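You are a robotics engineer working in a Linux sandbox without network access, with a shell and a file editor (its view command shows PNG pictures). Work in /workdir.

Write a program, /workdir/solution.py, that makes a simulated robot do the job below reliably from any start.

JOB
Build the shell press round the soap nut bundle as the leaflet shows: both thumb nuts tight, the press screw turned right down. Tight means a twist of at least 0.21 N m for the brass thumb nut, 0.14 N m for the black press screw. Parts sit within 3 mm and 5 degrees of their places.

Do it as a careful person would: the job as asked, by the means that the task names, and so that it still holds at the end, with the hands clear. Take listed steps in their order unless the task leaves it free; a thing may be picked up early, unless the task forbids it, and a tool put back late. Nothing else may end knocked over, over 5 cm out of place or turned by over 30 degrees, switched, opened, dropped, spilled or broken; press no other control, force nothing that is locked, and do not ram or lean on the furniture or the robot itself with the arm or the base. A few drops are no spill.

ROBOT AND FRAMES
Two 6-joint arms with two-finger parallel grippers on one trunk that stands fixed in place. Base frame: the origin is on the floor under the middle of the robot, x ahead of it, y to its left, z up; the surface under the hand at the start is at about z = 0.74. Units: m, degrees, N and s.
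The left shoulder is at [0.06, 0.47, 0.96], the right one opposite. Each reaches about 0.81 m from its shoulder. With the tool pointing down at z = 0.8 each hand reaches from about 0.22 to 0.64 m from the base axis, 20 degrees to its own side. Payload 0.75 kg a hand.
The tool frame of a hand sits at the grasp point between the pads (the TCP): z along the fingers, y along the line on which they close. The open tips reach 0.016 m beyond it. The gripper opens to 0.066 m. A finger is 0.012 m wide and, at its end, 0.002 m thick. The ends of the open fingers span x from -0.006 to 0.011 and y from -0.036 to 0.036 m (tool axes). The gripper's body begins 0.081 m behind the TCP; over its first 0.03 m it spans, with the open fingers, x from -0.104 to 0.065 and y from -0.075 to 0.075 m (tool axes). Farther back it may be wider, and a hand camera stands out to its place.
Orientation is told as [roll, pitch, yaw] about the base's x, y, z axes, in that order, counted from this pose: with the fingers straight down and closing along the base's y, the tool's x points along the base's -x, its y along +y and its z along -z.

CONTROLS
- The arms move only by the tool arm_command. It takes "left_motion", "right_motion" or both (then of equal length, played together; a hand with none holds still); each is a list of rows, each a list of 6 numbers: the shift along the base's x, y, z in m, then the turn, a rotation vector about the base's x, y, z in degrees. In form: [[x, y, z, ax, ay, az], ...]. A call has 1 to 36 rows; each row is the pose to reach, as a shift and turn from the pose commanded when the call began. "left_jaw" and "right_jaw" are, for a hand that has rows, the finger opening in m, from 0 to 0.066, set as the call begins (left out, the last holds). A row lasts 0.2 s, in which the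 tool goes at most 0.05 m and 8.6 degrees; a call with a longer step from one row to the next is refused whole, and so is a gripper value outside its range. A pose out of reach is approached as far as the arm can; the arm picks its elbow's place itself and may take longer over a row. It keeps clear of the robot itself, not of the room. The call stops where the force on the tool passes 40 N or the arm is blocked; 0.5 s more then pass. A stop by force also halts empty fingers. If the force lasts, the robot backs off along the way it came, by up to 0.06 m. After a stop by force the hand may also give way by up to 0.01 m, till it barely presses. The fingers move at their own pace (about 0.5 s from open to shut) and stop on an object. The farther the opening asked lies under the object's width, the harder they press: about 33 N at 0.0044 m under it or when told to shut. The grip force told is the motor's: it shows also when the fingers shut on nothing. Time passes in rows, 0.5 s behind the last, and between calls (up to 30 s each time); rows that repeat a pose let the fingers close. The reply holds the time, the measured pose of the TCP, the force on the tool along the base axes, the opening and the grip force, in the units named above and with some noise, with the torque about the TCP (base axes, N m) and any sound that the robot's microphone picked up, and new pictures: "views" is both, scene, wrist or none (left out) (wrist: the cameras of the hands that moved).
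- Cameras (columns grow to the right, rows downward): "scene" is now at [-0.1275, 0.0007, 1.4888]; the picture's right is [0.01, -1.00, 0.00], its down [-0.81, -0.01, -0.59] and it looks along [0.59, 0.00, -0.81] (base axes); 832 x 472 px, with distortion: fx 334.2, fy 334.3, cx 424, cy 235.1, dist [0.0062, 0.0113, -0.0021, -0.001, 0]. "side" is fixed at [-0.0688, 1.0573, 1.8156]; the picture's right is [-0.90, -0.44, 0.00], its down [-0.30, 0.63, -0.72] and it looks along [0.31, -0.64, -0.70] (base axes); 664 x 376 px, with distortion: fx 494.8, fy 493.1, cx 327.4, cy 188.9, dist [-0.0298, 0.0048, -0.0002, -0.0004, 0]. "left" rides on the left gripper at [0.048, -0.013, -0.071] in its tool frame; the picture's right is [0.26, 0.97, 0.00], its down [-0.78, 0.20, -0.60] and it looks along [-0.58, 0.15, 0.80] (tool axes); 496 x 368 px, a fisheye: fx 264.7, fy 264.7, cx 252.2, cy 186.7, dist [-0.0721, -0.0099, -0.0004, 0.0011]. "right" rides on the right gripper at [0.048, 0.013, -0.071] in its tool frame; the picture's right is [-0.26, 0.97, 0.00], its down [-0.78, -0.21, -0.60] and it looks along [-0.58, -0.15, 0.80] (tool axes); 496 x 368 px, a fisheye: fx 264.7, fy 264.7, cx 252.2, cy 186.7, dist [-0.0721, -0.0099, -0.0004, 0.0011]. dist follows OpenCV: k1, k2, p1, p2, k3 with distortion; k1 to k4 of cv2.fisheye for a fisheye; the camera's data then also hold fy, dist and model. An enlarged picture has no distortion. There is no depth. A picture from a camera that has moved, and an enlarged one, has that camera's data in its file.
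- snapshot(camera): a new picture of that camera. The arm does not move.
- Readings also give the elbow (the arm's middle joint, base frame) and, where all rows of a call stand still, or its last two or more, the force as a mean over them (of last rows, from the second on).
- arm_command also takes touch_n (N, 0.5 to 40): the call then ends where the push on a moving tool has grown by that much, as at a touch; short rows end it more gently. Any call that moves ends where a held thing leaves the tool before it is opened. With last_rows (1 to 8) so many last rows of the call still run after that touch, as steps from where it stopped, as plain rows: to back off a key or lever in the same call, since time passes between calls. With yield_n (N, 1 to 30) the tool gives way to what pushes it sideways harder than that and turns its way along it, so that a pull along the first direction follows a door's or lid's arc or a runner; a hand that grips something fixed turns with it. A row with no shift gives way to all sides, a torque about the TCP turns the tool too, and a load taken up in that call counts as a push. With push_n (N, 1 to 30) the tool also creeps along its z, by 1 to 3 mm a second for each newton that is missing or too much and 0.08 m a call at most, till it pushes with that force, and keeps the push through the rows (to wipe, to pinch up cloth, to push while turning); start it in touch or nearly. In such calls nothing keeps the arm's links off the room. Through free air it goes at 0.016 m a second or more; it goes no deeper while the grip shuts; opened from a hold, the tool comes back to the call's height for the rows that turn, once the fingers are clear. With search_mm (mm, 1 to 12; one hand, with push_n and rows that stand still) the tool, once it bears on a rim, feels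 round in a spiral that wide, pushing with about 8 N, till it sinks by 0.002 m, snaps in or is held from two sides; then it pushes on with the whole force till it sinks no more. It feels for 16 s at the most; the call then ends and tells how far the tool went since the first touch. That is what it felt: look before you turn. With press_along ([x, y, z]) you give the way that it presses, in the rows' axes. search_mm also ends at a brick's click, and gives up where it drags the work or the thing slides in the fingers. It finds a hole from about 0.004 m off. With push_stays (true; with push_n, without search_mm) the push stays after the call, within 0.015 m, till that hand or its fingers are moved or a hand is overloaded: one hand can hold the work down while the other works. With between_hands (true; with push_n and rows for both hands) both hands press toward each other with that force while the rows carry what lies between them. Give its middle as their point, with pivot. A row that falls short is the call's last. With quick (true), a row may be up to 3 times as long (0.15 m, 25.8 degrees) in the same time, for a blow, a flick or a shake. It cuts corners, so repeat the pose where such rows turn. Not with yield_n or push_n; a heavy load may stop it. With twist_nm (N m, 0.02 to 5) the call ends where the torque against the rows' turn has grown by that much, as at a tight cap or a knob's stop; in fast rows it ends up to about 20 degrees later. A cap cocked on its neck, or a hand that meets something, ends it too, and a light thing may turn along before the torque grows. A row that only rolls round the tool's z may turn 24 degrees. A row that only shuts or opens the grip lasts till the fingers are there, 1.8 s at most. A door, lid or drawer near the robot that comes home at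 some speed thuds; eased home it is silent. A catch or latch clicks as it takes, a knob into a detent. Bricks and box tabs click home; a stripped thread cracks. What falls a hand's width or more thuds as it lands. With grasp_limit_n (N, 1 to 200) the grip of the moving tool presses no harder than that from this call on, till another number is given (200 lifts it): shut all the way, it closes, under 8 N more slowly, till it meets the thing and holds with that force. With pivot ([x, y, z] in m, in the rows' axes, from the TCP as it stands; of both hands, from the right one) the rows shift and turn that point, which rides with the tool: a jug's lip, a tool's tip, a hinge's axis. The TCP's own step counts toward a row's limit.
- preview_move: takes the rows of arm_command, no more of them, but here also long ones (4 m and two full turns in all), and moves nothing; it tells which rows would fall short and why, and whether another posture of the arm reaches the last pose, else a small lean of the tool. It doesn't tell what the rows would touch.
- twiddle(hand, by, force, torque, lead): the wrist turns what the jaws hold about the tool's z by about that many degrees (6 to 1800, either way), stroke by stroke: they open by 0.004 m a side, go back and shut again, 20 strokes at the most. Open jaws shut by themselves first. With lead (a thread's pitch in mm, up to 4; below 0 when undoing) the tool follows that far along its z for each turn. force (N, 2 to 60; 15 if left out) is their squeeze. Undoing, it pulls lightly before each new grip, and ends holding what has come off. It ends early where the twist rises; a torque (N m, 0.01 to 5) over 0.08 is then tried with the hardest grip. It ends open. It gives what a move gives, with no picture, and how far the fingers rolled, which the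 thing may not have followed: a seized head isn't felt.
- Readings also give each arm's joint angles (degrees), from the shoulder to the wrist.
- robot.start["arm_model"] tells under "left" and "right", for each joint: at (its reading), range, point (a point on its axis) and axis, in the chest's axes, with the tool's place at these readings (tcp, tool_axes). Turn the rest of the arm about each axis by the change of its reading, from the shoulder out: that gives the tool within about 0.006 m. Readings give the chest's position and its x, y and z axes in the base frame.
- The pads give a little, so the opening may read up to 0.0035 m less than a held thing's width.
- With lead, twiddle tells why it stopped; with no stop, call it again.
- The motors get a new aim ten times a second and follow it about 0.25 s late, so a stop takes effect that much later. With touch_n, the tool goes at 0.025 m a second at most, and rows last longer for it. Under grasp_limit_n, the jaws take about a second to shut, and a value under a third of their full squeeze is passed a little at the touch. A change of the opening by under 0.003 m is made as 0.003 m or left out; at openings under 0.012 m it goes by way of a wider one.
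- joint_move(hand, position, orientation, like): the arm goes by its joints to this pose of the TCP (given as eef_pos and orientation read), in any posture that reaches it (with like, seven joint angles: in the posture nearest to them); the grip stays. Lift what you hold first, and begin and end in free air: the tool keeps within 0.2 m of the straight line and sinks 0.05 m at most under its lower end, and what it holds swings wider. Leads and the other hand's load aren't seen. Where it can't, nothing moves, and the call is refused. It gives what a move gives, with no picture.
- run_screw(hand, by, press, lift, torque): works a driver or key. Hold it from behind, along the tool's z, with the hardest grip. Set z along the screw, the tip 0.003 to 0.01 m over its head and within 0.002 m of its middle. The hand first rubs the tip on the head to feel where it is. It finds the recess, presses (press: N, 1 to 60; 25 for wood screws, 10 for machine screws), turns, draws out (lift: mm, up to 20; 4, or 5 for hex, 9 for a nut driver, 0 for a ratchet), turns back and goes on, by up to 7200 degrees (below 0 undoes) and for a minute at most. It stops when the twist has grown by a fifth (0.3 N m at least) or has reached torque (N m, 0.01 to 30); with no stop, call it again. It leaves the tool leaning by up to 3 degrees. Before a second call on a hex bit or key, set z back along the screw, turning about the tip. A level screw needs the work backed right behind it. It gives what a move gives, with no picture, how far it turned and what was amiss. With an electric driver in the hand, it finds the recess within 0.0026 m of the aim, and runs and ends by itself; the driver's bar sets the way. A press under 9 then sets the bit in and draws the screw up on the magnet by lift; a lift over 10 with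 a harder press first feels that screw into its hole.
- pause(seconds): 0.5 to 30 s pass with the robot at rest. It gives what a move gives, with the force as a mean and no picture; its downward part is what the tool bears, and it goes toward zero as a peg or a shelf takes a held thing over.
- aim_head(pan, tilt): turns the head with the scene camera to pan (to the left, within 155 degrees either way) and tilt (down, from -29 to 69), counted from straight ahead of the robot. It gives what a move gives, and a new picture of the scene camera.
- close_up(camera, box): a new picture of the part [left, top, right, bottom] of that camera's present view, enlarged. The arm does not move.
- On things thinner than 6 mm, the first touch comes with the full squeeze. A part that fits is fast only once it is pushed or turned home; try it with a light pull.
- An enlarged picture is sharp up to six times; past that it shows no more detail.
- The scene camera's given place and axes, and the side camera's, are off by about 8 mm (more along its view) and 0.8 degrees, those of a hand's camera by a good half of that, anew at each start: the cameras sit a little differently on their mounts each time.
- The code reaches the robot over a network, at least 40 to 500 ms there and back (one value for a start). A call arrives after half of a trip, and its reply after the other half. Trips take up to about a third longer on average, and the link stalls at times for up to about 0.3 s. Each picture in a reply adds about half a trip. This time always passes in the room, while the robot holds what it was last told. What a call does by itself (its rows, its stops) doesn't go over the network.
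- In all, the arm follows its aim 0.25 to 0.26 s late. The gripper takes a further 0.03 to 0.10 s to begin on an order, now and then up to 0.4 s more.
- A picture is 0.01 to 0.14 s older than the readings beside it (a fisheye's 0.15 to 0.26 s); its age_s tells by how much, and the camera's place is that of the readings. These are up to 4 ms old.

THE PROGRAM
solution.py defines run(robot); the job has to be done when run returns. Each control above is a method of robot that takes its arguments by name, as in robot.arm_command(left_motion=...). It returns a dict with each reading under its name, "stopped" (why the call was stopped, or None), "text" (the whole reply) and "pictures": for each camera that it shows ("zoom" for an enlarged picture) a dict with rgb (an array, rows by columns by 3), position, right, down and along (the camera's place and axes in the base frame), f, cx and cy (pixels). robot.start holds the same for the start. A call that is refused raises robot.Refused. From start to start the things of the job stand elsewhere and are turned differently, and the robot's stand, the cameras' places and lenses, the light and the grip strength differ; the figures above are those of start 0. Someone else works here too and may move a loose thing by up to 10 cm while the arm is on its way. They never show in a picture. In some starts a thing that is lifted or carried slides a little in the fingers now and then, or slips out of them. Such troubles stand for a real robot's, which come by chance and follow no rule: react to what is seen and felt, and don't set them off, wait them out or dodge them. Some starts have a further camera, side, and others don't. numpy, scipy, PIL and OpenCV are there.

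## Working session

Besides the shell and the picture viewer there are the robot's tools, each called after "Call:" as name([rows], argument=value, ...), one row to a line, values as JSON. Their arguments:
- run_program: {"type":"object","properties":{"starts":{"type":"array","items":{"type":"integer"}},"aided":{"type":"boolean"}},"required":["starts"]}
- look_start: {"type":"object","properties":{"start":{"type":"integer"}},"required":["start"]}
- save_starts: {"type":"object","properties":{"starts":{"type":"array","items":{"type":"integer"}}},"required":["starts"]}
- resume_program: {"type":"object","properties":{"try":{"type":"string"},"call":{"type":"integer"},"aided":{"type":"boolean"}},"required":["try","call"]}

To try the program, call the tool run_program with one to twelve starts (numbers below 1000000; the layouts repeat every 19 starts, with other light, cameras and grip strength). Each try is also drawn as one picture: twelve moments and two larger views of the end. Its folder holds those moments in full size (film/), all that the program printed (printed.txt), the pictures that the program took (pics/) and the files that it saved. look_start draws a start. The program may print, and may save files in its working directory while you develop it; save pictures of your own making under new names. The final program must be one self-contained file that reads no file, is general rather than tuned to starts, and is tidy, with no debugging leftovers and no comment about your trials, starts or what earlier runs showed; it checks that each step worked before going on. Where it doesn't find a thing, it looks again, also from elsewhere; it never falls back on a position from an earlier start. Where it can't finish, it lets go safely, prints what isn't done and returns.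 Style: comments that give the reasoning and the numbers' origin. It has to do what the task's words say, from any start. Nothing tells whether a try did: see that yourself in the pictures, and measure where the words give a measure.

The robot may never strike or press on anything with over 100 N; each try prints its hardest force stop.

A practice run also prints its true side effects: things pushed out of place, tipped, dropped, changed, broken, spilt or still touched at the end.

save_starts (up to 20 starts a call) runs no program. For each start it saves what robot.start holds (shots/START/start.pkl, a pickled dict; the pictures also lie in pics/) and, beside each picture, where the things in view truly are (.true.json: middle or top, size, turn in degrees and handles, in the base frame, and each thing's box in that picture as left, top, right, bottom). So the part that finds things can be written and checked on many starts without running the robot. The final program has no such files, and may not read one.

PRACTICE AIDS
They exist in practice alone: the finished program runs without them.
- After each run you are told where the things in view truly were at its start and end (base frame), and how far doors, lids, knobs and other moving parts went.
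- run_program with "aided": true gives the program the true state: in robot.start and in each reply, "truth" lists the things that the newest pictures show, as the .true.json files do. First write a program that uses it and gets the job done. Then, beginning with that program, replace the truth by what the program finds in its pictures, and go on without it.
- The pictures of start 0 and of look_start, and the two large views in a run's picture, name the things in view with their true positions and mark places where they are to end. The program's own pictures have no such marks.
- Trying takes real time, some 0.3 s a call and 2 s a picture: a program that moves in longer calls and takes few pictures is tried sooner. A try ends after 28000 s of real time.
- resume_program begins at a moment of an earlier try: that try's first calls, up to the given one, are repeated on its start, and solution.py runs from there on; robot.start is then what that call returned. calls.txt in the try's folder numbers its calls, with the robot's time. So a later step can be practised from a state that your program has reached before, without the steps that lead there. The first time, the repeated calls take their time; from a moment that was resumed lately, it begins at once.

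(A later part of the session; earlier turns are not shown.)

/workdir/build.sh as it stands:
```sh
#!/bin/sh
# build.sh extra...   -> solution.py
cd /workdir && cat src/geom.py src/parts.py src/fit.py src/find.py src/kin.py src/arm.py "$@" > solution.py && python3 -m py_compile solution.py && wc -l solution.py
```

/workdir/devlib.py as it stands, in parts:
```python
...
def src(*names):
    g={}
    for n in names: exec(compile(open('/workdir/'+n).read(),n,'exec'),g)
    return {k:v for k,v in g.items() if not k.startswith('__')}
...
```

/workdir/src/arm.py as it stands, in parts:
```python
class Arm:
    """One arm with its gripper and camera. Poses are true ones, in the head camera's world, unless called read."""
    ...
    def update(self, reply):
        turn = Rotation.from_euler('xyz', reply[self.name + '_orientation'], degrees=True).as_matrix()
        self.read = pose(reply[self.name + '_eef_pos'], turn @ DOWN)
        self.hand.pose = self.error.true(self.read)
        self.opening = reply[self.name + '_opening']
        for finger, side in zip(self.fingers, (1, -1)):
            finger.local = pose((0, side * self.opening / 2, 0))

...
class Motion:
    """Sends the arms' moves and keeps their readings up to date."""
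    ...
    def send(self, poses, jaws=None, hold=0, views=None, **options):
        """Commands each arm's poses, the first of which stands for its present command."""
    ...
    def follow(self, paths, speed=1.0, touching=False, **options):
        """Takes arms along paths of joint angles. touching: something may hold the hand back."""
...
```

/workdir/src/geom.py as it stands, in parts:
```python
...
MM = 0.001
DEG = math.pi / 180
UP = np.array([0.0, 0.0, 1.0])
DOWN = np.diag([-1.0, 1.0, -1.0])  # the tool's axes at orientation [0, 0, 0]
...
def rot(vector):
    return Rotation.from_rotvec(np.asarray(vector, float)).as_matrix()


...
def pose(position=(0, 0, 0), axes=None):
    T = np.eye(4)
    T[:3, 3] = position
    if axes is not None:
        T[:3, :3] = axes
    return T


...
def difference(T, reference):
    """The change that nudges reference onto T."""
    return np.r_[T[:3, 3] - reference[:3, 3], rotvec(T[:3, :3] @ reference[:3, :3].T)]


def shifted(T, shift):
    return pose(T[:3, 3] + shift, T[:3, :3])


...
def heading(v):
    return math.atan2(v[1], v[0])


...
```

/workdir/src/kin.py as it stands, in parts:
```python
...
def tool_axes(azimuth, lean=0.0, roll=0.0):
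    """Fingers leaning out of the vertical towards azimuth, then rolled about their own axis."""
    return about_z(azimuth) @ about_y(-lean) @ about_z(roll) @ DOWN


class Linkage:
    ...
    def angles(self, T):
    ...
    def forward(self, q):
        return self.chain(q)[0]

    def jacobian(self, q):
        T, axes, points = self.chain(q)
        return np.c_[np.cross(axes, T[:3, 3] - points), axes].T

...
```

```bash
cd /workdir && sed -n '1,22p;60,76p' runs/008_start2/out.txt | sed 's/  */ /g'
```

```text
arrive 0 9.0 [-0.67 -0.01 -1.7 ] [0.18 0.39 0.34] want [ 0.05 -1.08 0.26 -0.4 0.14 -0.06] got [-0.02 -0.88 0.25 -0.22 0.34 -0.49]
arrive 1 10.1 [-0.98 -0.06 -0.1 ] [0.15 0.16 0.34] want [ 0.07 -0.2 0.01 -0.18 -0.2 0.43] got [ 0. -0.29 0.18 -0.02 -0.11 0.01]
arrive 2 11.1 [ 0.55 -0.62 -0.1 ] [-0.03 -0.22 -0.06] want [ 0.07 0.09 -0.17 -0.15 -0.08 0.42] got [ 0.01 0.04 -0.07 -0.18 -0.36 0.43]
arrive 3 12.1 [-0.44 -0.9 0.1 ] [-0.41 -0.04 -0.06] want [ 0.06 0.05 -0.1 0.03 0.27 -0.01] got [ 0.12 -0.09 0.11 -0.39 0.16 0.17]
down 0 13.3 [-1.81 -0.56 2.8 ] [-0.26 0.12 -0.36] want [-0.04 1.12 0.45 0.41 -1.52 -0.15] got [ 0. 0.71 0.59 0.16 -1.14 0.29]
down 1 14.4 [1.3 0.6 0.7] [ 0.1 -0.28 0.04] want [-0.04 0.41 -0.15 0.26 -0.38 -0.44] got [-0.01 0.45 -0.36 0.36 -0.49 -0.47]
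down 2 15.5 [ 0.46 -0.17 -0.5 ] [0. 0. 0.14] want [-0.03 -0.05 0.21 -0.1 0.11 0.03] got [-0.05 0.07 0.11 -0.1 0.1 -0.13]
down 3 16.5 [-0.11 -0.36 -0.8 ] [0.06 0.13 0.14] want [ 0.02 -0.12 0.11 0. 0.01 0.16] got [-0.04 -0.02 0.09 0.06 0.06 -0.05]
down6 0 17.6 [-0.65 -0.41 -0.3 ] [-0.07 0.19 0.14] want [ 0.06 0.12 0.8 -0.06 -1.05 0.21] got [ 0.04 0.13 0.84 -0.13 -0.91 0.07]
down6 1 18.6 [-1.19 -0.46 -1.8 ] [-0.01 0.32 0.14] want [ 0.02 -0.01 -0.04 0.07 -0.14 0.14] got [-0.03 0.04 0.22 0.06 -0.13 -0.04]
down6 2 19.6 [ 0.92 -0.61 -2.6 ] [-0.09 -0.35 -0.36] want [ 0.05 -0.05 -0.26 0.01 -0. 0.18] got [ 0.01 -0.02 0.18 -0.08 -0.83 0.53]
down6 3 20.7 [-0.75 0.44 -1.7 ] [ 0.09 0.03 -0.16] want [ 0.03 -0.04 -0.44 0.09 0.83 -0.34] got [ 0.05 -0.11 0.01 0.18 0.48 -0.19]
side 0 21.7 [0.62 0.62 1.5 ] [-0.19 -0.07 0.14] want [-0.11 -0.15 -0.08 -0.1 0.19 -0.26] got [ 0.03 -0.12 -0.41 -0.29 0.43 -0.22]
side 1 22.8 [0.71 1.11 1.8 ] [ 0.03 -0.09 0.14] want [-0.15 -0.03 0.33 0.19 -0.24 -0.04] got [-0.03 -0.01 -0.04 0.23 0.02 -0.07]
side 2 23.8 [-0.02 -0.95 0. ] [0.09 0.03 0.14] want [-0.11 -0.01 0.37 -0.03 -0.26 0.03] got [-0.26 0.01 0.34 0.06 -0.21 -0.27]
side 3 24.9 [-0.21 -0.6 -0.1 ] [-0.09 -0.03 0.14] want [ 0.15 -0.02 0.04 -0.1 -0.05 0.3 ] got [ 0.12 -0.09 0.17 -0.19 -0.15 0.15]
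down 0 26.1 [-2.57 1.69 1.1 ] [ 0.05 0.44 -0.06] want [-0.17 1.11 0.42 0.1 -1.5 -0.05] got [-0. 0.84 0.67 0.15 -1.03 0.17]
down 1 27.1 [1.82 1.05 0.5 ] [ 0.34 -0.62 -0.16] want [-0.17 0.27 -0.25 -0.05 -0.46 -0.22] got [-0.19 0.17 -0.18 0.29 -1.06 -0.15]
down 2 28.2 [0.05 0.12 0.4 ] [ 0.03 -0.09 -0.06] want [ 0.01 0.1 -0.07 -0.34 0.6 -0.08] got [ 0.01 0.02 -0.02 -0.31 0.53 -0.02]
down6 0 29.2 [-0.93 0.06 -0.6 ] [ 0.03 -0.09 -0.06] want [ 0. 0.36 0.63 -0.04 -0.9 -0.06] got [-0.01 0.12 1.16 0. -1.28 -0.01]
down6 1 30.2 [-0.31 0.16 0.2 ] [ 0.02 0.22 -0.06] want [ 0.01 0.24 -0.53 -0.04 0.38 -0.05] got [ 0.02 0.33 -0.72 -0.01 0.71 0.02]
down6 2 31.3 [-0.25 -0.6 -0.3 ] [-0.16 0.15 -0.06] want [-0.01 -0.09 0.19 -0.03 -0.33 -0.07] got [-0.01 -0.01 0.12 -0.19 -0.18 0.03]
down 1 77.2 [ 1.18 -0.07 0.1 ] [-0.16 -0.12 0.33] want [ 0.02 0.35 -0.22 -0.15 -0.12 0.1 ] got [ 0.02 0.51 -0.51 -0.2 -0.11 -0.23]
down 2 78.2 [ 0.23 -0.6 -1.2 ] [-0.27 0.16 0.33] want [-0.01 -0.16 0.29 0.05 -0.01 0.33] got [-0.02 0.06 0.08 -0.13 0.14 0.03]
down 3 79.4 [-1.62 1.04 -2.7 ] [ 0.39 0.31 -0.15] want [ 0.01 -0.23 0.21 0.18 -0.14 0.3 ] got [ 0.01 -0.18 0.61 0.59 -0.27 0.3 ]
down6 0 80.4 [-0.75 -0.31 2. ] [-0.09 -0.31 0.03] want [ 0.01 0.4 0.01 -0.41 -0.72 -0. ] got [-0. -0.08 0.55 -0.5 -1.09 -0.01]
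down6 1 81.5 [-1.18 0.59 -0.3 ] [ 0.1 -0.02 0.03] want [ 0.01 0.48 -0.54 0.09 0.37 0.01] got [ 0.03 0.25 -0.06 0.22 0.1 -0.05]
down6 2 82.5 [-1.2 -0.76 -1.8 ] [-0.08 0.45 0.13] want [-0.02 0.23 -0.48 -0.13 0.27 0.05] got [-0.1 0.38 -0.5 -0.14 0.59 -0.15]
down6 3 83.6 [ 2.9 -1.75 3.5 ] [-0.21 -0.25 -0.4 ] want [ 0.07 -0.15 0.02 0.01 -0.32 0.21] got [ 0.01 0.04 -0.98 -0.4 0.25 0.72]
side 0 84.6 [ 2.3 -0.47 0.7 ] [-0.05 -0.4 0.13] want [ 0.08 -0.35 1.3 0.41 -0.7 -0.49] got [ 0.03 -0.17 0.92 0.43 -0.9 -0.69]
side 1 85.6 [-0.64 0.15 0.3 ] [-0.06 0.14 0.09] want [ 0.05 -0.19 0.39 -0.02 0.2 0.2 ] got [ 0.08 -0.26 0.43 -0.06 0.37 0.14]
side 2 86.7 [1.2 0.43 0.9 ] [-0.05 -0.4 0.13] want [-0.02 0.07 -0.04 0.04 -0.17 0.06] got [ 0.02 0.02 -0.03 0.01 -0.53 -0.02]
side 3 87.7 [-1.13 0.29 0.6 ] [-0.04 0.36 0.13] want [-0.05 0.05 -0.01 0.03 0.36 0.08] got [-0.02 -0.02 -0.09 0.02 0.86 -0.02]
down 0 89.0 [0.38 0.44 1. ] [-0.05 -0.4 0.03] want [-0.11 0.94 0.93 0.05 -2.23 -0.01] got [-0.05 0.72 1.24 -0.03 -2.71 0.06]
down 1 90.0 [ 0.95 -0.2 -0.6 ] [-0.02 0.04 -0.11] want [-0.06 0.23 -0.31 0.08 0.48 -0.07] got [-0.06 0.49 -0.68 0.01 0.64 0.07]
down 2 91.1 [-1.51 -1.06 -2.9 ] [-0.01 0.26 -0.07] want [ 0. -0.26 0.37 0.07 -0.15 -0.14] got [-0.11 -0.18 0.75 0.08 -0.35 -0.18]
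down 3 92.1 [ 0.54 -1.67 0.5 ] [ 0.02 -0.05 -0.11] want [ 0.11 -0.08 -0.38 -0.01 0.2 0.04] got [-0.07 -0.05 -0.54 0.04 0.27 -0.06]
down6 0 93.2 [ 0.64 -0.15 0. ] [ 0.05 -0.14 0.19] want [ 0.18 0.46 0.48 -0.05 -0.89 0.1 ] got [ 0.12 0.51 0.43 0.14 -1.02 -0.26]
down6 1 94.2 [-1.04 1.4 -0.7 ] [-0.04 0.36 0.13] want [ 0.06 -0.05 0.05 -0.19 0.14 0.35] got [ 0.21 0. 0.02 -0.25 0.48 0.41]
```

```bash
cd /workdir && cat > exp/e6.py <<'E'

def run(robot):
    import pickle
    M=Motion(robot); arm=M.arms[1]; L=arm.linkage
    M.follow({a:[a.linkage.angles(pose((.25,-.5*a.side,1.05),DOWN))] for a in M.arms},hold=1)
    P=(.29,-.025,.93); T=pose(P,tool_axes(heading(np.array(P)-L.shoulder),0,20*DEG))
    M.follow({arm:[L.angles(T)]},hold=1)
    qc=arm.joints+arm.slack; log=[]
    def step(dq,tag,hold=1):
        nonlocal qc
        r=M.send({arm:[L.forward(qc),L.forward(qc+np.array(dq)*DEG)]},hold=hold); qc=qc+np.array(dq)*DEG
        log.append((tag,qc/DEG,arm.joints/DEG,np.array(r['right_joint angles'])[[0,1,3,4,5,6]],r['right_ft_force'],r['right_wrist_torque'],r['t']))
    for i in range(6): step(np.zeros(6),'zero')
    for j,s,n in((4,.1,9),(2,.15,10),(1,.2,10),(0,.05,8),(3,.1,8),(5,.1,6)):
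        for sign,k in((1,n),(-1,n+3),(1,n)):
            for i in range(k): step(np.eye(6)[j]*s*sign,j)
    pickle.dump(log,open('log.pkl','wb'))
E
./build.sh exp/e6.py
```

```text
1177 solution.py
```

Call:
run_program(starts=[2])

```text
start 2: the program ran to its end; ended at 191 s after 179 calls; force stops 0; side effects: none; picture: runs/009_start2/film.png
truly, at the start (base frame, m): red press frame middle [0.504, -0.041, 0.823], turned -149.0 degrees; drip cup middle [0.6, 0.12, 0.77], turned -90.0 degrees; black sieve plate middle [0.607, 0.268, 0.756], turned -10.0 degrees; press basket middle [0.519, 0.145, 0.772], turned 18.0 degrees; brown soap nut bundle middle [0.522, 0.267, 0.763], turned 172.0 degrees; wooden ram middle [0.392, 0.136, 0.763], turned -123.0 degrees; red press bridge middle [0.404, -0.196, 0.761], turned 173.0 degrees; brass thumb nut middle [0.525, -0.19, 0.755], turned -90.0 degrees; brass thumb nut middle [0.544, -0.324, 0.755], turned 159.0 degrees; black press screw middle [0.623, -0.22, 0.773], turned -73.0 degrees; teal parts board middle [0.53, -0.03, 0.755], turned -90.0 degrees
truly, at the end (base frame, m): red press frame middle [0.504, -0.041, 0.823], turned -149.0 degrees; drip cup middle [0.6, 0.12, 0.77], turned -90.0 degrees; black sieve plate middle [0.607, 0.268, 0.756], turned -10.0 degrees; press basket middle [0.519, 0.145, 0.772], turned 18.0 degrees; brown soap nut bundle middle [0.522, 0.267, 0.763], turned 172.0 degrees; wooden ram middle [0.392, 0.136, 0.763], turned -123.0 degrees; red press bridge middle [0.404, -0.196, 0.761], turned 173.0 degrees; brass thumb nut middle [0.525, -0.19, 0.755], turned -90.0 degrees; brass thumb nut middle [0.544, -0.324, 0.755], turned 159.0 degrees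; black press screw middle [0.623, -0.22, 0.773], turned -73.0 degrees; teal parts board middle [0.53, -0.03, 0.755], turned -90.0 degrees; teal t-shirt middle [0.511, 0.543, 0.772], its own corners (two of the hem, then the upper outer ends) [[0.515, 0.464, 0.741], [0.507, 0.536, 0.741], [0.609, 0.592, 0.741], [0.434, 0.488, 0.741]], the middle of its top edge [0.534, 0.627, 0.745], 20% lying open
```

```bash
cd /workdir && cat > tmp/t18.py <<'E'
import pickle,numpy as np,sys
np.set_printoptions(precision=2,suppress=True,linewidth=250)
L=pickle.load(open(sys.argv[1],'rb'))
q0=L[0][2]; c0=L[0][1]; r0=L[0][3]
for l in L[:6]: print(l[2]-q0,l[3]-r0)
for j in (4,2,1,0,3,5):
    R=[l for l in L if l[0]==j]
    print('J',j)
    f=lambda a:' '.join('%d'%round(x*100) for x in a)
    print(' cmd',f([l[1][j]-c0[j] for l in R]))
    print(' ik ',f([l[2][j]-q0[j] for l in R]))
    print(' rd ',f([l[3][j]-r0[j] for l in R]))
    print(' others range (reading)',np.ptp([l[3] for l in R],axis=0),'ik',np.ptp([l[2] for l in R],axis=0))
E
python3 tmp/t18.py runs/009_start2/log.pkl
```

```text
[0. 0. 0. 0. 0. 0.] [0. 0. 0. 0. 0. 0.]
[-0.01 -0.02  0.04  0.04 -0.11 -0.02] [ 0.   0.   0.  -0.1  0.   0. ]
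[-0.02  0.   -0.02  0.04 -0.07 -0.03] [ 0.   0.  -0.1 -0.1  0.   0. ]
[-0.01  0.04 -0.08  0.04 -0.06 -0.02] [ 0.   0.1 -0.1 -0.1 -0.1  0. ]
[ 0.03  0.04 -0.07 -0.06 -0.1   0.05] [ 0.   0.1 -0.1 -0.1 -0.1  0. ]
[ 0.03  0.07 -0.12 -0.06 -0.08  0.04] [ 0.   0.1 -0.2 -0.1 -0.1  0. ]
J 4
 cmd 10 20 30 40 50 60 70 80 90 80 70 60 50 40 30 20 10 0 -10 -20 -30 -20 -10 0 10 20 30 40 50 60
 ik  -19 -19 -18 -33 -28 -28 -29 56 60 50 66 68 -7 6 2 0 0 3 -50 -53 -53 -51 -64 -64 -67 -71 -60 -16 -14 -13
 rd  -10 -10 -10 -20 -30 -30 -30 50 50 50 60 60 0 0 0 0 0 0 -50 -60 -60 -60 -60 -60 -60 -60 -60 -10 -10 -10
 others range (reading) [0.1 0.1 0.5 0.1 1.2 0.1] ik [0.05 0.18 0.54 0.1  1.38 0.07]
J 2
 cmd 15 30 45 60 75 90 105 120 135 150 135 120 105 90 75 60 45 30 15 0 -15 -30 -45 -30 -15 0 15 30 45 60 75 90 105
 ik  2 53 55 58 98 91 94 88 88 122 115 117 101 103 99 52 57 57 46 17 3 -28 -29 -40 -45 -41 -33 -4 57 51 56 68 56
 rd  10 60 60 60 90 90 90 90 90 110 120 120 100 100 90 60 60 50 40 20 10 -20 -30 -30 -30 -30 -30 10 60 60 60 60 60
 others range (reading) [0.1 0.1 1.5 0.  0.7 0. ] ik [0.08 0.14 1.67 0.12 0.76 0.11]
J 1
 cmd 20 40 60 80 100 120 140 160 180 200 180 160 140 120 100 80 60 40 20 0 -20 -40 -60 -40 -20 0 20 40 60 80 100 120 140
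 ik  16 18 26 26 34 72 82 111 123 138 142 143 142 145 145 144 145 140 138 122 121 92 67 67 66 61 64 64 66 60 70 65 79
 rd  20 20 20 20 30 70 80 110 130 140 140 140 140 140 140 140 140 140 140 120 120 90 70 70 60 60 60 60 60 60 60 70 80
 others range (reading) [0.1 1.2 0.6 0.1 0.7 0.1] ik [0.06 1.29 0.56 0.23 0.72 0.1 ]
J 0
 cmd 5 10 15 20 25 30 35 40 35 30 25 20 15 10 5 0 -5 -10 -15 -10 -5 0 5 10 15 20 25
 ik  4 3 7 7 8 9 19 21 21 22 18 19 18 19 20 19 7 6 5 5 4 6 5 6 7 7 11
 rd  0 0 10 10 10 10 20 20 20 20 20 20 20 20 20 20 10 10 10 10 10 10 10 10 10 10 10
 others range (reading) [0.2 0.4 0.3 0.1 0.3 0.2] ik [0.18 0.43 0.4  0.12 0.42 0.24]
J 3
 cmd 10 20 30 40 50 60 70 80 70 60 50 40 30 20 10 0 -10 -20 -30 -20 -10 0 10 20 30 40 50
 ik  4 4 4 46 46 46 46 46 46 46 52 52 52 52 11 11 11 7 7 7 7 8 8 7 7 7 8
 rd  0 0 0 40 40 40 40 40 40 40 40 40 40 40 0 0 0 0 0 0 0 0 0 0 0 0 0
 others range (reading) [0.3 0.2 0.  0.4 0.1 0.3] ik [0.23 0.23 0.23 0.48 0.2  0.3 ]
J 5
 cmd 10 20 30 40 50 60 50 40 30 20 10 0 -10 -20 -30 -20 -10 0 10 20 30
 ik  6 7 7 37 37 34 35 35 35 35 35 -3 -1 -12 -15 -14 -14 -17 -17 13 13
 rd  10 10 10 30 30 30 40 40 40 40 40 0 0 -10 -20 -20 -20 -20 -20 10 10
 others range (reading) [0.1 0.1 0.1 0.4 0.2 0.6] ik [0.08 0.13 0.21 0.41 0.44 0.55]
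```

```bash
cd /workdir && cat > tmp/t19.py <<'E'
from devlib import *
globals().update(src('src/geom.py','src/parts.py','src/fit.py','src/kin.py','src/arm.py'))
a=Arm('right',pickle.load(open('shots/2/start.pkl','rb')))
L=pickle.load(open(sys.argv[1],'rb'))
q0=L[0][2]; c0=L[0][1]
f=lambda a:' '.join('%d'%round(x*100) for x in a)
kp=np.array([43,265,227,10,37,10.4])
for j in (4,2,1,0):
    R=[l for l in L if l[0]==j]
    tau=np.array([a.linkage.jacobian(l[2]*DEG).T@np.r_[l[4],l[5]] for l in R])
    print('J',j)
    print(' cmd-ik',f([l[1][j]-c0[j]-l[2][j]+q0[j] for l in R]))
    print(' -tau/k',f(-tau[:,j]/kp[j]/DEG))
E
PYTHONPATH=. python3 tmp/t19.py runs/009_start2/log.pkl
```

```text
Traceback (most recent call last):
  File "/workdir/tmp/t19.py", line 1, in <module>
    from devlib import *
  File "/workdir/devlib.py", line 1, in <module>
    import sys,pickle,json,glob,numpy as np,cv2
ModuleNotFoundError: No module named 'cv2'
```

```bash
cd /workdir && sed -i '1s/^/import sys; sys.path.insert(0,"\/workdir")\n/' tmp/t19.py && python3 tmp/t19.py runs/009_start2/log.pkl
```

```text
J 4
 cmd-ik 29 39 48 73 78 88 99 24 30 30 4 -8 57 34 28 20 10 -3 40 33 23 31 54 64 77 91 90 56 64 73
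 -tau/k -146 -116 7 107 -15 15 66 -156 -170 -150 -66 -79 83 90 76 28 -73 -81 113 120 -76 -27 -73 120 98 65 74 -97 -55 20
J 2
 cmd-ik 13 -23 -10 2 -23 -1 11 32 47 28 20 3 4 -13 -24 8 -12 -27 -31 -17 -18 -2 -16 10 30 41 48 34 -12 9 19 22 49
 -tau/k 5 6 6 12 5 -8 17 -45 12 34 10 6 -45 6 -14 -41 13 -37 -52 -14 -43 -45 -20 13 -4 20 10 34 30 18 32 -16 15
J 1
 cmd-ik 4 22 34 54 66 48 58 49 57 62 38 17 -2 -25 -45 -64 -85 -100 -118 -122 -141 -132 -127 -107 -86 -61 -44 -24 -6 20 30 55 61
 -tau/k 13 20 18 6 21 -4 7 10 8 15 -12 -1 1 -13 -17 -19 -24 11 -12 5 -11 -7 -1 -1 -12 0 7 -11 -8 -3 14 23 1
J 0
 cmd-ik 1 7 8 13 17 21 16 19 14 8 7 1 -3 -9 -15 -19 -12 -16 -20 -15 -9 -6 0 4 8 13 14
 -tau/k 54 6 16 4 52 46 3 8 57 1 -10 22 -37 35 54 -4 11 24 2 -1 -7 -14 -29 69 -18 40 -42
```

```bash
cd /workdir && cat > exp/e7.py <<'E'

def run(robot):
    import pickle
    M=Motion(robot); arm=M.arms[1]; L=arm.linkage
    M.follow({a:[a.linkage.angles(pose((.25,-.5*a.side,1.05),DOWN))] for a in M.arms},hold=1)
    P=(.29,-.025,.93); T=pose(P,tool_axes(heading(np.array(P)-L.shoulder),0,20*DEG))
    M.follow({arm:[L.angles(T)]},hold=1)
    qc=arm.joints+arm.slack; q0=qc.copy(); log=[]; rng=np.random.default_rng(0)
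    def step(path,tag,hold=2):
        nonlocal qc
        r=M.send({arm:[L.forward(q) for q in [qc]+list(path)]},hold=hold); qc=path[-1]
        log.append((tag,qc/DEG,arm.joints/DEG,np.array(r['right_joint angles'])[[0,1,3,4,5,6]],L.forward(qc),arm.read,r['t']))
    e=np.eye(6)*DEG
    for k in list(range(1,8))+list(range(6,-5,-1)):
        q=q0+e[4]*.15*k
        step([qc+e[5]*5,q+e[5]*5,q],'ik')
    def target(): return L.angles(shifted(L.forward(q0),rng.uniform(-2,2,3)*MM))
    B=np.array([.7,-2.6,-1.5,1.2,1.5,1])*DEG
    for i in range(12):
        q=target(); step([q+B,q+B,q],'fast')
    for i in range(12):
        q=target(); step([q+B,q+B,q+B*.6,q+B*.3,q+B*.1,q],'slow')
    for i in range(12):
        q=target(); step([L.angles(shifted(L.forward(q),UP*h*MM)) for h in (30,30,18,8,0)],'vert')
    for i in range(12):
        q=target(); step([q+B*s for s in (.8,-.6,.45,-.35,.25,-.15,0)],'dither')
    pickle.dump(log,open('log.pkl','wb'))
E
./build.sh exp/e7.py
cat > tmp/t20.py <<'E'
import sys; sys.path.insert(0,"/workdir")
from devlib import *
globals().update(src('src/geom.py'))
f=lambda a:' '.join('%d'%round(x*100) for x in a)
for d in sys.argv[1:]:
  L=pickle.load(open(d+'/log.pkl','rb'))
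  R=[l for l in L if l[0]=='ik']
  if R: print(' cmd',f([l[1][4]-R[0][1][4] for l in R])); print(' ik ',f([l[2][4]-R[0][1][4] for l in R]))
  for tag in dict.fromkeys(l[0] for l in L):
    if tag=='ik': continue
    R=[l for l in L if l[0]==tag]
    dq=np.array([l[2]-l[1] for l in R]); dx=np.array([difference(l[5],l[4])[:3]@rot(UP*l[1][0]*DEG) for l in R])/MM
    print(tag,'dq',dq.mean(0),dq.std(0),'dx',dx.mean(0),dx.std(0))
E
```

```text
1187 solution.py
```

Call:
run_program(starts=[2])

```text
start 2: the program ran to its end; ended at 138 s after 68 calls; force stops 0; side effects: none; picture: runs/010_start2/film.png
truly, at the start (base frame, m): red press frame middle [0.504, -0.041, 0.823], turned -149.0 degrees; drip cup middle [0.6, 0.12, 0.77], turned -90.0 degrees; black sieve plate middle [0.607, 0.268, 0.756], turned -10.0 degrees; press basket middle [0.519, 0.145, 0.772], turned 18.0 degrees; brown soap nut bundle middle [0.522, 0.267, 0.763], turned 172.0 degrees; wooden ram middle [0.392, 0.136, 0.763], turned -123.0 degrees; red press bridge middle [0.404, -0.196, 0.761], turned 173.0 degrees; brass thumb nut middle [0.525, -0.19, 0.755], turned -90.0 degrees; brass thumb nut middle [0.544, -0.324, 0.755], turned 159.0 degrees; black press screw middle [0.623, -0.22, 0.773], turned -73.0 degrees; teal parts board middle [0.53, -0.03, 0.755], turned -90.0 degrees
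truly, at the end (base frame, m): red press frame middle [0.504, -0.041, 0.823], turned -149.0 degrees; drip cup middle [0.6, 0.12, 0.77], turned -90.0 degrees; black sieve plate middle [0.607, 0.268, 0.756], turned -10.0 degrees; press basket middle [0.519, 0.145, 0.772], turned 18.0 degrees; brown soap nut bundle middle [0.522, 0.267, 0.763], turned 172.0 degrees; wooden ram middle [0.392, 0.136, 0.763], turned -123.0 degrees; red press bridge middle [0.404, -0.196, 0.761], turned 173.0 degrees; brass thumb nut middle [0.525, -0.19, 0.755], turned -90.0 degrees; brass thumb nut middle [0.544, -0.324, 0.755], turned 159.0 degrees; black press screw middle [0.623, -0.22, 0.773], turned -73.0 degrees; teal parts board middle [0.53, -0.03, 0.755], turned -90.0 degrees; teal t-shirt middle [0.511, 0.543, 0.772], its own corners (two of the hem, then the upper outer ends) [[0.515, 0.464, 0.741], [0.507, 0.536, 0.741], [0.609, 0.592, 0.741], [0.434, 0.488, 0.741]], the middle of its top edge [0.534, 0.627, 0.745], 20% lying open
```

```bash
cd /workdir && python3 tmp/t20.py runs/010_start2
```

```text
 cmd 0 15 30 45 60 75 90 75 60 45 30 15 0 -15 -30 -45 -60 -75
 ik  11 14 61 61 62 111 81 95 100 67 50 43 7 33 -5 -18 -53 -87
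fast dq [ 0.19 -1.03  0.23  0.25 -0.07  0.16] [0.16 0.41 0.6  0.07 0.37 0.21] dx [-0.11  2.51  7.87] [1.6  1.37 1.58]
slow dq [ 0.15 -0.89 -0.21  0.29  0.21  0.06] [0.06 0.12 0.21 0.1  0.17 0.18] dx [0.78 2.3  8.91] [0.48 0.65 0.9 ]
vert dq [-0.01 -0.81 -0.21  0.33  0.3  -0.03] [0.1  0.27 0.32 0.05 0.23 0.11] dx [0.45 1.07 8.25] [0.65 0.94 1.02]
dither dq [ 0.04 -0.23 -0.08  0.13  0.3  -0.15] [0.1  0.15 0.26 0.05 0.23 0.13] dx [-0.52  0.82  2.47] [0.7  0.83 1.39]
```

```bash
cd /workdir && python3 - <<'E'
import pickle,numpy as np
L=pickle.load(open('runs/009_start2/log.pkl','rb'))
f=lambda a:' '.join('%3d'%round(x*10) for x in a)
for j in (5,3,4,1):
    R=[l for l in L if l[0]==j]
    print('staircase of',j,'\n cmd',f([l[1][j]-R[0][1][j] for l in R]))
    for k in range(6): print('  j%d'%k,f([l[3][k]-R[0][3][k] for l in R]))
E
```

```text
staircase of 5 
 cmd   0   1   2   3   4   5   4   3   2   1   0  -1  -2  -3  -4  -3  -2  -1   0   1   2
  j0   0   0   0   0   0   0   0   0   0   0   0   0   0  -1  -1  -1  -1  -1  -1  -1  -1
  j1   0   0   0   1   1   1   1   1   1   1   1   1   1   1   1   1   1   1   1   1   1
  j2   0   0   0   0   0   0   0   0   0   0   0   0   0   0   0   1   1   1   1   1   0
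  j3   0   0   0   1   1   1   1   1   1   1   4   4   4   4   4   4   4   4   4   4   4
  j4   0   0   0   0   0   0   0   0   0   0  -2  -2  -2  -2  -2  -2  -2  -2  -2  -2  -2
  j5   0   0   0   2   2   2   3   3   3   3   3  -1  -1  -2  -3  -3  -3  -3  -3   0   0
staircase of 3 
 cmd   0   1   2   3   4   5   6   7   6   5   4   3   2   1   0  -1  -2  -3  -4  -3  -2  -1   0   1   2   3   4
  j0   0   0   1   1   1   1   1   1   1   1   1   1   1   1   1   1   1   1   1   1   1   2   2   2   2   2   3
  j1   0   1   1   1   1   1   1   1   1   1   1   1   1   1   2   2   2   2   2   2   2   2   2   2   2   2   2
  j2   0   0   0   0   0   0   0   0   0   0   0   0   0   0   0   0   0   0   0   0   0   0   0   0   0   0   0
  j3   0   0   0   4   4   4   4   4   4   4   4   4   4   4   0   0   0   0   0   0   0   0   0   0   0   0   0
  j4   0   0   0   0   0   0   0   0   1   1   1   1   1   1   1   1   1   1   1   1   1   1   1   1   1   1   1
  j5   0   0   1   0   0   0   0   0   0   0   0   0   0   0   2   2   2   2   2   2   2   3   3   3   3   3   3
staircase of 4 
 cmd   0   1   2   3   4   5   6   7   8   7   6   5   4   3   2   1   0  -1  -2  -3  -4  -3  -2  -1   0   1   2   3   4   5
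  j0   0   0   0   0   0   0   0   0   0   0   0   0   0   0   1   1   1   1   1   1   1   1   1   1   1   1   1   1   1   1
  j1   0   0   0   0   0   0   0   0   0   0   0   0   0   0   0   0   0   0   0   0   0   0   0   1   0   0   0   0   0   0
  j2   0   0   0   1   5   5   5   2   2   1   1   1   1   1   1   2   1   1   2   3   3   3   2   2   3   3   3   3   3   3
  j3   0   0   0   0   0   0   1   1   0   0   0   0   0   0   0   0   0   0   0   0   0   1   1   1   1   1   1   1   1   1
  j4   0   0   0  -1  -2  -2  -2   6   6   6   7   7   1   1   1   1   1   1  -4  -5  -5  -5  -5  -5  -5  -5  -5   0   0   0
  j5   0   0   0   0   0   0   0   0   0   0   1   1   1   1   1   1   1   1   1   1   1   1   1   1   1   1   1   1   1   1
staircase of 1 
 cmd   0   2   4   6   8  10  12  14  16  18  16  14  12  10   8   6   4   2   0  -2  -4  -6  -8  -6  -4  -2   0   2   4   6   8  10  12
  j0   0   0   1   1   0   0   0   0   0   0   0   0   0   0   0   0   0   0   0   0   0   0   0   0   0   0   0   0   0   0   0   1   0
  j1   0   0   0   0   1   5   6   9  11  12  12  12  12  12  12  12  12  12  12  10  10   7   5   5   4   4   4   4   4   4   4   5   6
  j2   0   0   3   3   5   6   5   5   5   5   5   5   5   5   4   4   3   2   2   3   3   3   3   3   3   3   3   2   2   2   2   6   6
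  j3   0   0   0   1   1   1   1   1   1   1   1   1   0   0   0   0   0   0   0   0   0   0   0   0   0   0   0   0   0   0   0   0   1
  j4   0  -1  -2  -2  -3  -1  -1  -1  -1  -2  -1   0   0   0  -1  -1   3   0   0  -1  -1  -1  -1  -1  -1  -1  -2   0   0   0   0  -4  -4
  j5   0   0   0   0  -1  -1  -1  -1  -1  -1  -1  -1  -1  -1  -1  -1  -1  -1  -1  -1  -1  -1  -1  -1  -1  -1  -1  -1  -1  -1  -1  -1  -1
```

```bash
cd /workdir && cat > exp/e8.py <<'E'

def run(robot):
    import pickle
    M=Motion(robot); arm=M.arms[1]; L=arm.linkage
    M.follow({a:[a.linkage.angles(pose((.25,-.5*a.side,1.05),DOWN))] for a in M.arms},hold=1)
    P=(.29,-.025,.93); T=pose(P,tool_axes(heading(np.array(P)-L.shoulder),0,20*DEG))
    M.follow({arm:[L.angles(T)]},hold=1)
    qc=arm.joints+arm.slack; q0=qc.copy(); log=[]; rng=np.random.default_rng(0)
    def step(path,tag,hold=2,**k):
        nonlocal qc
        r=M.send({arm:[L.forward(q) for q in [qc]+list(path)]},hold=hold,**k); qc=path[-1]
        log.append((tag,qc/DEG,arm.joints/DEG,np.array(r['right_joint angles'])[[0,1,3,4,5,6]],L.forward(qc),arm.read,r['t']))
    e=np.eye(6)*DEG
    def target(): return L.angles(shifted(L.forward(q0),rng.uniform(-2,2,3)*MM))
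    B=np.array([.7,-2.6,-1.5,1.2,1.5,1])*DEG
    for i in range(10): step([q0+e[5]*s for s in (1.5,3,1.5,0)],'rollonly')
    for i in range(10): step([q0+B,q0+B,q0+B*.6,q0+B*.3,q0+B*.1,q0],'slowsame')
    for i in range(10):
        q=target(); step([q+B*s+e[5]*r for s,r in ((1,9),(1,8),(.7,7),(.45,6),(.25,5),(.1,4),(0,3),(0,2),(0,1),(0,0))],'slowroll')
    for i in range(10):
        q=target(); step([q+B]+[q+B*s for s in np.linspace(1,0,11)],'slower')
    for i in range(10):
        q=target(); step([L.angles(shifted(L.forward(q),UP*h*MM)) for h in (25,25,20,16,12,9,6,4,2,0)],'vertslow')
    for i in range(10):
        q=target(); step([q+B*s for s in (1,1,.6,.3,.1,0)],'touch',touch_n=30)
    pickle.dump(log,open('log.pkl','wb'))
E
./build.sh exp/e8.py
```

```text
1186 solution.py
```

Call:
run_program(starts=[2])

```text
start 2: the program crashed; ended at 49 s after 23 calls; force stops 0; side effects: none; picture: runs/011_start2/film.png
truly, at the start (base frame, m): red press frame middle [0.504, -0.041, 0.823], turned -149.0 degrees; drip cup middle [0.6, 0.12, 0.77], turned -90.0 degrees; black sieve plate middle [0.607, 0.268, 0.756], turned -10.0 degrees; press basket middle [0.519, 0.145, 0.772], turned 18.0 degrees; brown soap nut bundle middle [0.522, 0.267, 0.763], turned 172.0 degrees; wooden ram middle [0.392, 0.136, 0.763], turned -123.0 degrees; red press bridge middle [0.404, -0.196, 0.761], turned 173.0 degrees; brass thumb nut middle [0.525, -0.19, 0.755], turned -90.0 degrees; brass thumb nut middle [0.544, -0.324, 0.755], turned 159.0 degrees; black press screw middle [0.623, -0.22, 0.773], turned -73.0 degrees; teal parts board middle [0.53, -0.03, 0.755], turned -90.0 degrees
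truly, at the end (base frame, m): red press frame middle [0.504, -0.041, 0.823], turned -149.0 degrees; drip cup middle [0.6, 0.12, 0.77], turned -90.0 degrees; black sieve plate middle [0.607, 0.268, 0.756], turned -10.0 degrees; press basket middle [0.519, 0.145, 0.772], turned 18.0 degrees; brown soap nut bundle middle [0.522, 0.267, 0.763], turned 172.0 degrees; wooden ram middle [0.392, 0.136, 0.763], turned -123.0 degrees; red press bridge middle [0.404, -0.196, 0.761], turned 173.0 degrees; brass thumb nut middle [0.525, -0.19, 0.755], turned -90.0 degrees; brass thumb nut middle [0.544, -0.324, 0.755], turned 159.0 degrees; black press screw middle [0.623, -0.22, 0.773], turned -73.0 degrees; teal parts board middle [0.53, -0.03, 0.755], turned -90.0 degrees; teal t-shirt middle [0.511, 0.543, 0.772], its own corners (two of the hem, then the upper outer ends) [[0.515, 0.464, 0.741], [0.507, 0.536, 0.741], [0.609, 0.592, 0.741], [0.434, 0.488, 0.741]], the middle of its top edge [0.534, 0.627, 0.745], 20% lying open
Traceback (most recent call last):
  File "solution.py", line 1179, in run
    q=target(); step([q+B*s+e[5]*r for s,r in ((1,9),(1,8),(.7,7),(.45,6),(.25,5),(.1,4),(0,3),(0,2),(0,1),(0,0))],'slowroll')
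                ~~~~^^^^^^^^^^^^^^^^^^^^^^^^^^^^^^^^^^^^^^^^^^^^^^^^^^^^^^^^^^^^^^^^^^^^^^^^^^^^^^^^^^^^^^^^^^^^^^^^^^^^^^^^^^
  File "solution.py", line 1171, in step
    r=M.send({arm:[L.forward(q) for q in [qc]+list(path)]},hold=hold,**k); qc=path[-1]
  File "solution.py", line 1110, in send
    reply = self.call('arm_command', **arguments)
  File "solution.py", line 1092, in call
    reply = getattr(self.robot, control)(**arguments)
Refused: row 1 steps farther than a row can; nothing moved
```

```bash
cd /workdir && python3 tmp/t20.py runs/011_start2; python3 - <<'E'
import pickle,numpy as np
L=pickle.load(open('runs/011_start2/log.pkl','rb'))
f=lambda a:' '.join('%3d'%round(x*10) for x in a)
R=L[:20]
for k in range(6): print('  j%d'%k,f([l[3][k]-R[0][3][k] for l in R]))
print(np.diff([l[6] for l in L])[::10])
E
```

```text
Traceback (most recent call last):
  File "/workdir/tmp/t20.py", line 6, in <module>
    L=pickle.load(open(d+'/log.pkl','rb'))
                  ~~~~^^^^^^^^^^^^^^^^^^^
FileNotFoundError: [Errno 2] No such file or directory: 'runs/011_start2/log.pkl'
Traceback (most recent call last):
  File "<stdin>", line 2, in <module>
FileNotFoundError: [Errno 2] No such file or directory: 'runs/011_start2/log.pkl'
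```

```bash
cd /workdir && sed -i 's/for s,r in ((1,9),(1,8)/for s,r in ((.5,4),(1,8)/' exp/e8.py && ./build.sh exp/e8.py
```

```text
1186 solution.py
```

Call:
run_program(starts=[2])

```text
start 2: the program ran to its end; ended at 183 s after 62 calls; force stops 0; side effects: none; picture: runs/012_start2/film.png
truly, at the start (base frame, m): red press frame middle [0.504, -0.041, 0.823], turned -149.0 degrees; drip cup middle [0.6, 0.12, 0.77], turned -90.0 degrees; black sieve plate middle [0.607, 0.268, 0.756], turned -10.0 degrees; press basket middle [0.519, 0.145, 0.772], turned 18.0 degrees; brown soap nut bundle middle [0.522, 0.267, 0.763], turned 172.0 degrees; wooden ram middle [0.392, 0.136, 0.763], turned -123.0 degrees; red press bridge middle [0.404, -0.196, 0.761], turned 173.0 degrees; brass thumb nut middle [0.525, -0.19, 0.755], turned -90.0 degrees; brass thumb nut middle [0.544, -0.324, 0.755], turned 159.0 degrees; black press screw middle [0.623, -0.22, 0.773], turned -73.0 degrees; teal parts board middle [0.53, -0.03, 0.755], turned -90.0 degrees
truly, at the end (base frame, m): red press frame middle [0.504, -0.041, 0.823], turned -149.0 degrees; drip cup middle [0.6, 0.12, 0.77], turned -90.0 degrees; black sieve plate middle [0.607, 0.268, 0.756], turned -10.0 degrees; press basket middle [0.519, 0.145, 0.772], turned 18.0 degrees; brown soap nut bundle middle [0.522, 0.267, 0.763], turned 172.0 degrees; wooden ram middle [0.392, 0.136, 0.763], turned -123.0 degrees; red press bridge middle [0.404, -0.196, 0.761], turned 173.0 degrees; brass thumb nut middle [0.525, -0.19, 0.755], turned -90.0 degrees; brass thumb nut middle [0.544, -0.324, 0.755], turned 159.0 degrees; black press screw middle [0.623, -0.22, 0.773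], turned -73.0 degrees; teal parts board middle [0.53, -0.03, 0.755], turned -90.0 degrees; teal t-shirt middle [0.511, 0.543, 0.772], its own corners (two of the hem, then the upper outer ends) [[0.515, 0.464, 0.741], [0.507, 0.536, 0.741], [0.609, 0.592, 0.741], [0.434, 0.488, 0.741]], the middle of its top edge [0.534, 0.627, 0.745], 20% lying open
```

```bash
cd /workdir && python3 tmp/t20.py runs/012_start2; python3 - <<'E'
import pickle,numpy as np
L=pickle.load(open('runs/012_start2/log.pkl','rb'))
f=lambda a:' '.join('%3d'%round(x*10) for x in a)
R=L[:20]
for k in range(6): print('  j%d'%k,f([l[3][k]-R[0][3][k] for l in R]))
print(np.diff([l[6] for l in L])[::10])
E
```

```text
rollonly dq [-0.08 -0.44  0.06  0.08  0.1   0.02] [0.01 0.06 0.21 0.04 0.29 0.11] dx [-0.35 -0.42  3.57] [0.45 0.15 1.09]
slowsame dq [ 0.01 -1.07  0.09  0.31  0.01 -0.08] [0.07 0.16 0.22 0.1  0.13 0.11] dx [0.23 1.1  8.88] [0.58 0.63 0.63]
slowroll dq [ 0.03 -0.88  0.12  0.17 -0.03  0.06] [0.06 0.15 0.32 0.05 0.19 0.12] dx [0.14 0.86 7.13] [0.81 0.54 0.92]
slower dq [-0.04 -1.03  0.14  0.25 -0.13 -0.02] [0.08 0.18 0.23 0.1  0.18 0.19] dx [0.51 0.54 8.35] [0.54 0.47 0.88]
vertslow dq [-0.13 -0.64 -0.17  0.31  0.28 -0.38] [0.06 0.18 0.13 0.05 0.13 0.07] dx [ 0.24 -0.08  6.47] [0.31 0.48 1.88]
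touch dq [-0.02 -1.    0.01  0.32 -0.02 -0.07] [0.06 0.14 0.29 0.06 0.18 0.11] dx [0.69 0.89 8.75] [0.79 0.64 0.48]
  j0   0   0   0   0   0   0   0   0   0   0   0   1   1   1  -1   1   1   1   1   0
  j1   0   1   2   2   2   2   2   2   2   2  -5  -5  -5  -3  -4  -3  -2  -6  -7  -3
  j2   0  -1  -4  -4  -2   1   1  -1  -1  -1   1  -1  -2  -3  -1  -4  -5   2   2  -1
  j3   0   0   0   0   1   0   0   0   0   0   3   1   1   3   3   2   3   3   1   2
  j4   0   1   2   2   0  -4  -5   0  -3  -2  -3  -2  -1  -1  -2   0   0  -4  -3  -2
  j5   0   1  -2  -2  -2  -2  -2   0  -1   0  -1  -1  -3  -2  -5  -3  -2  -4  -2  -3
[1.8 2.3 3.1 3.5 3.1 4.1]
```

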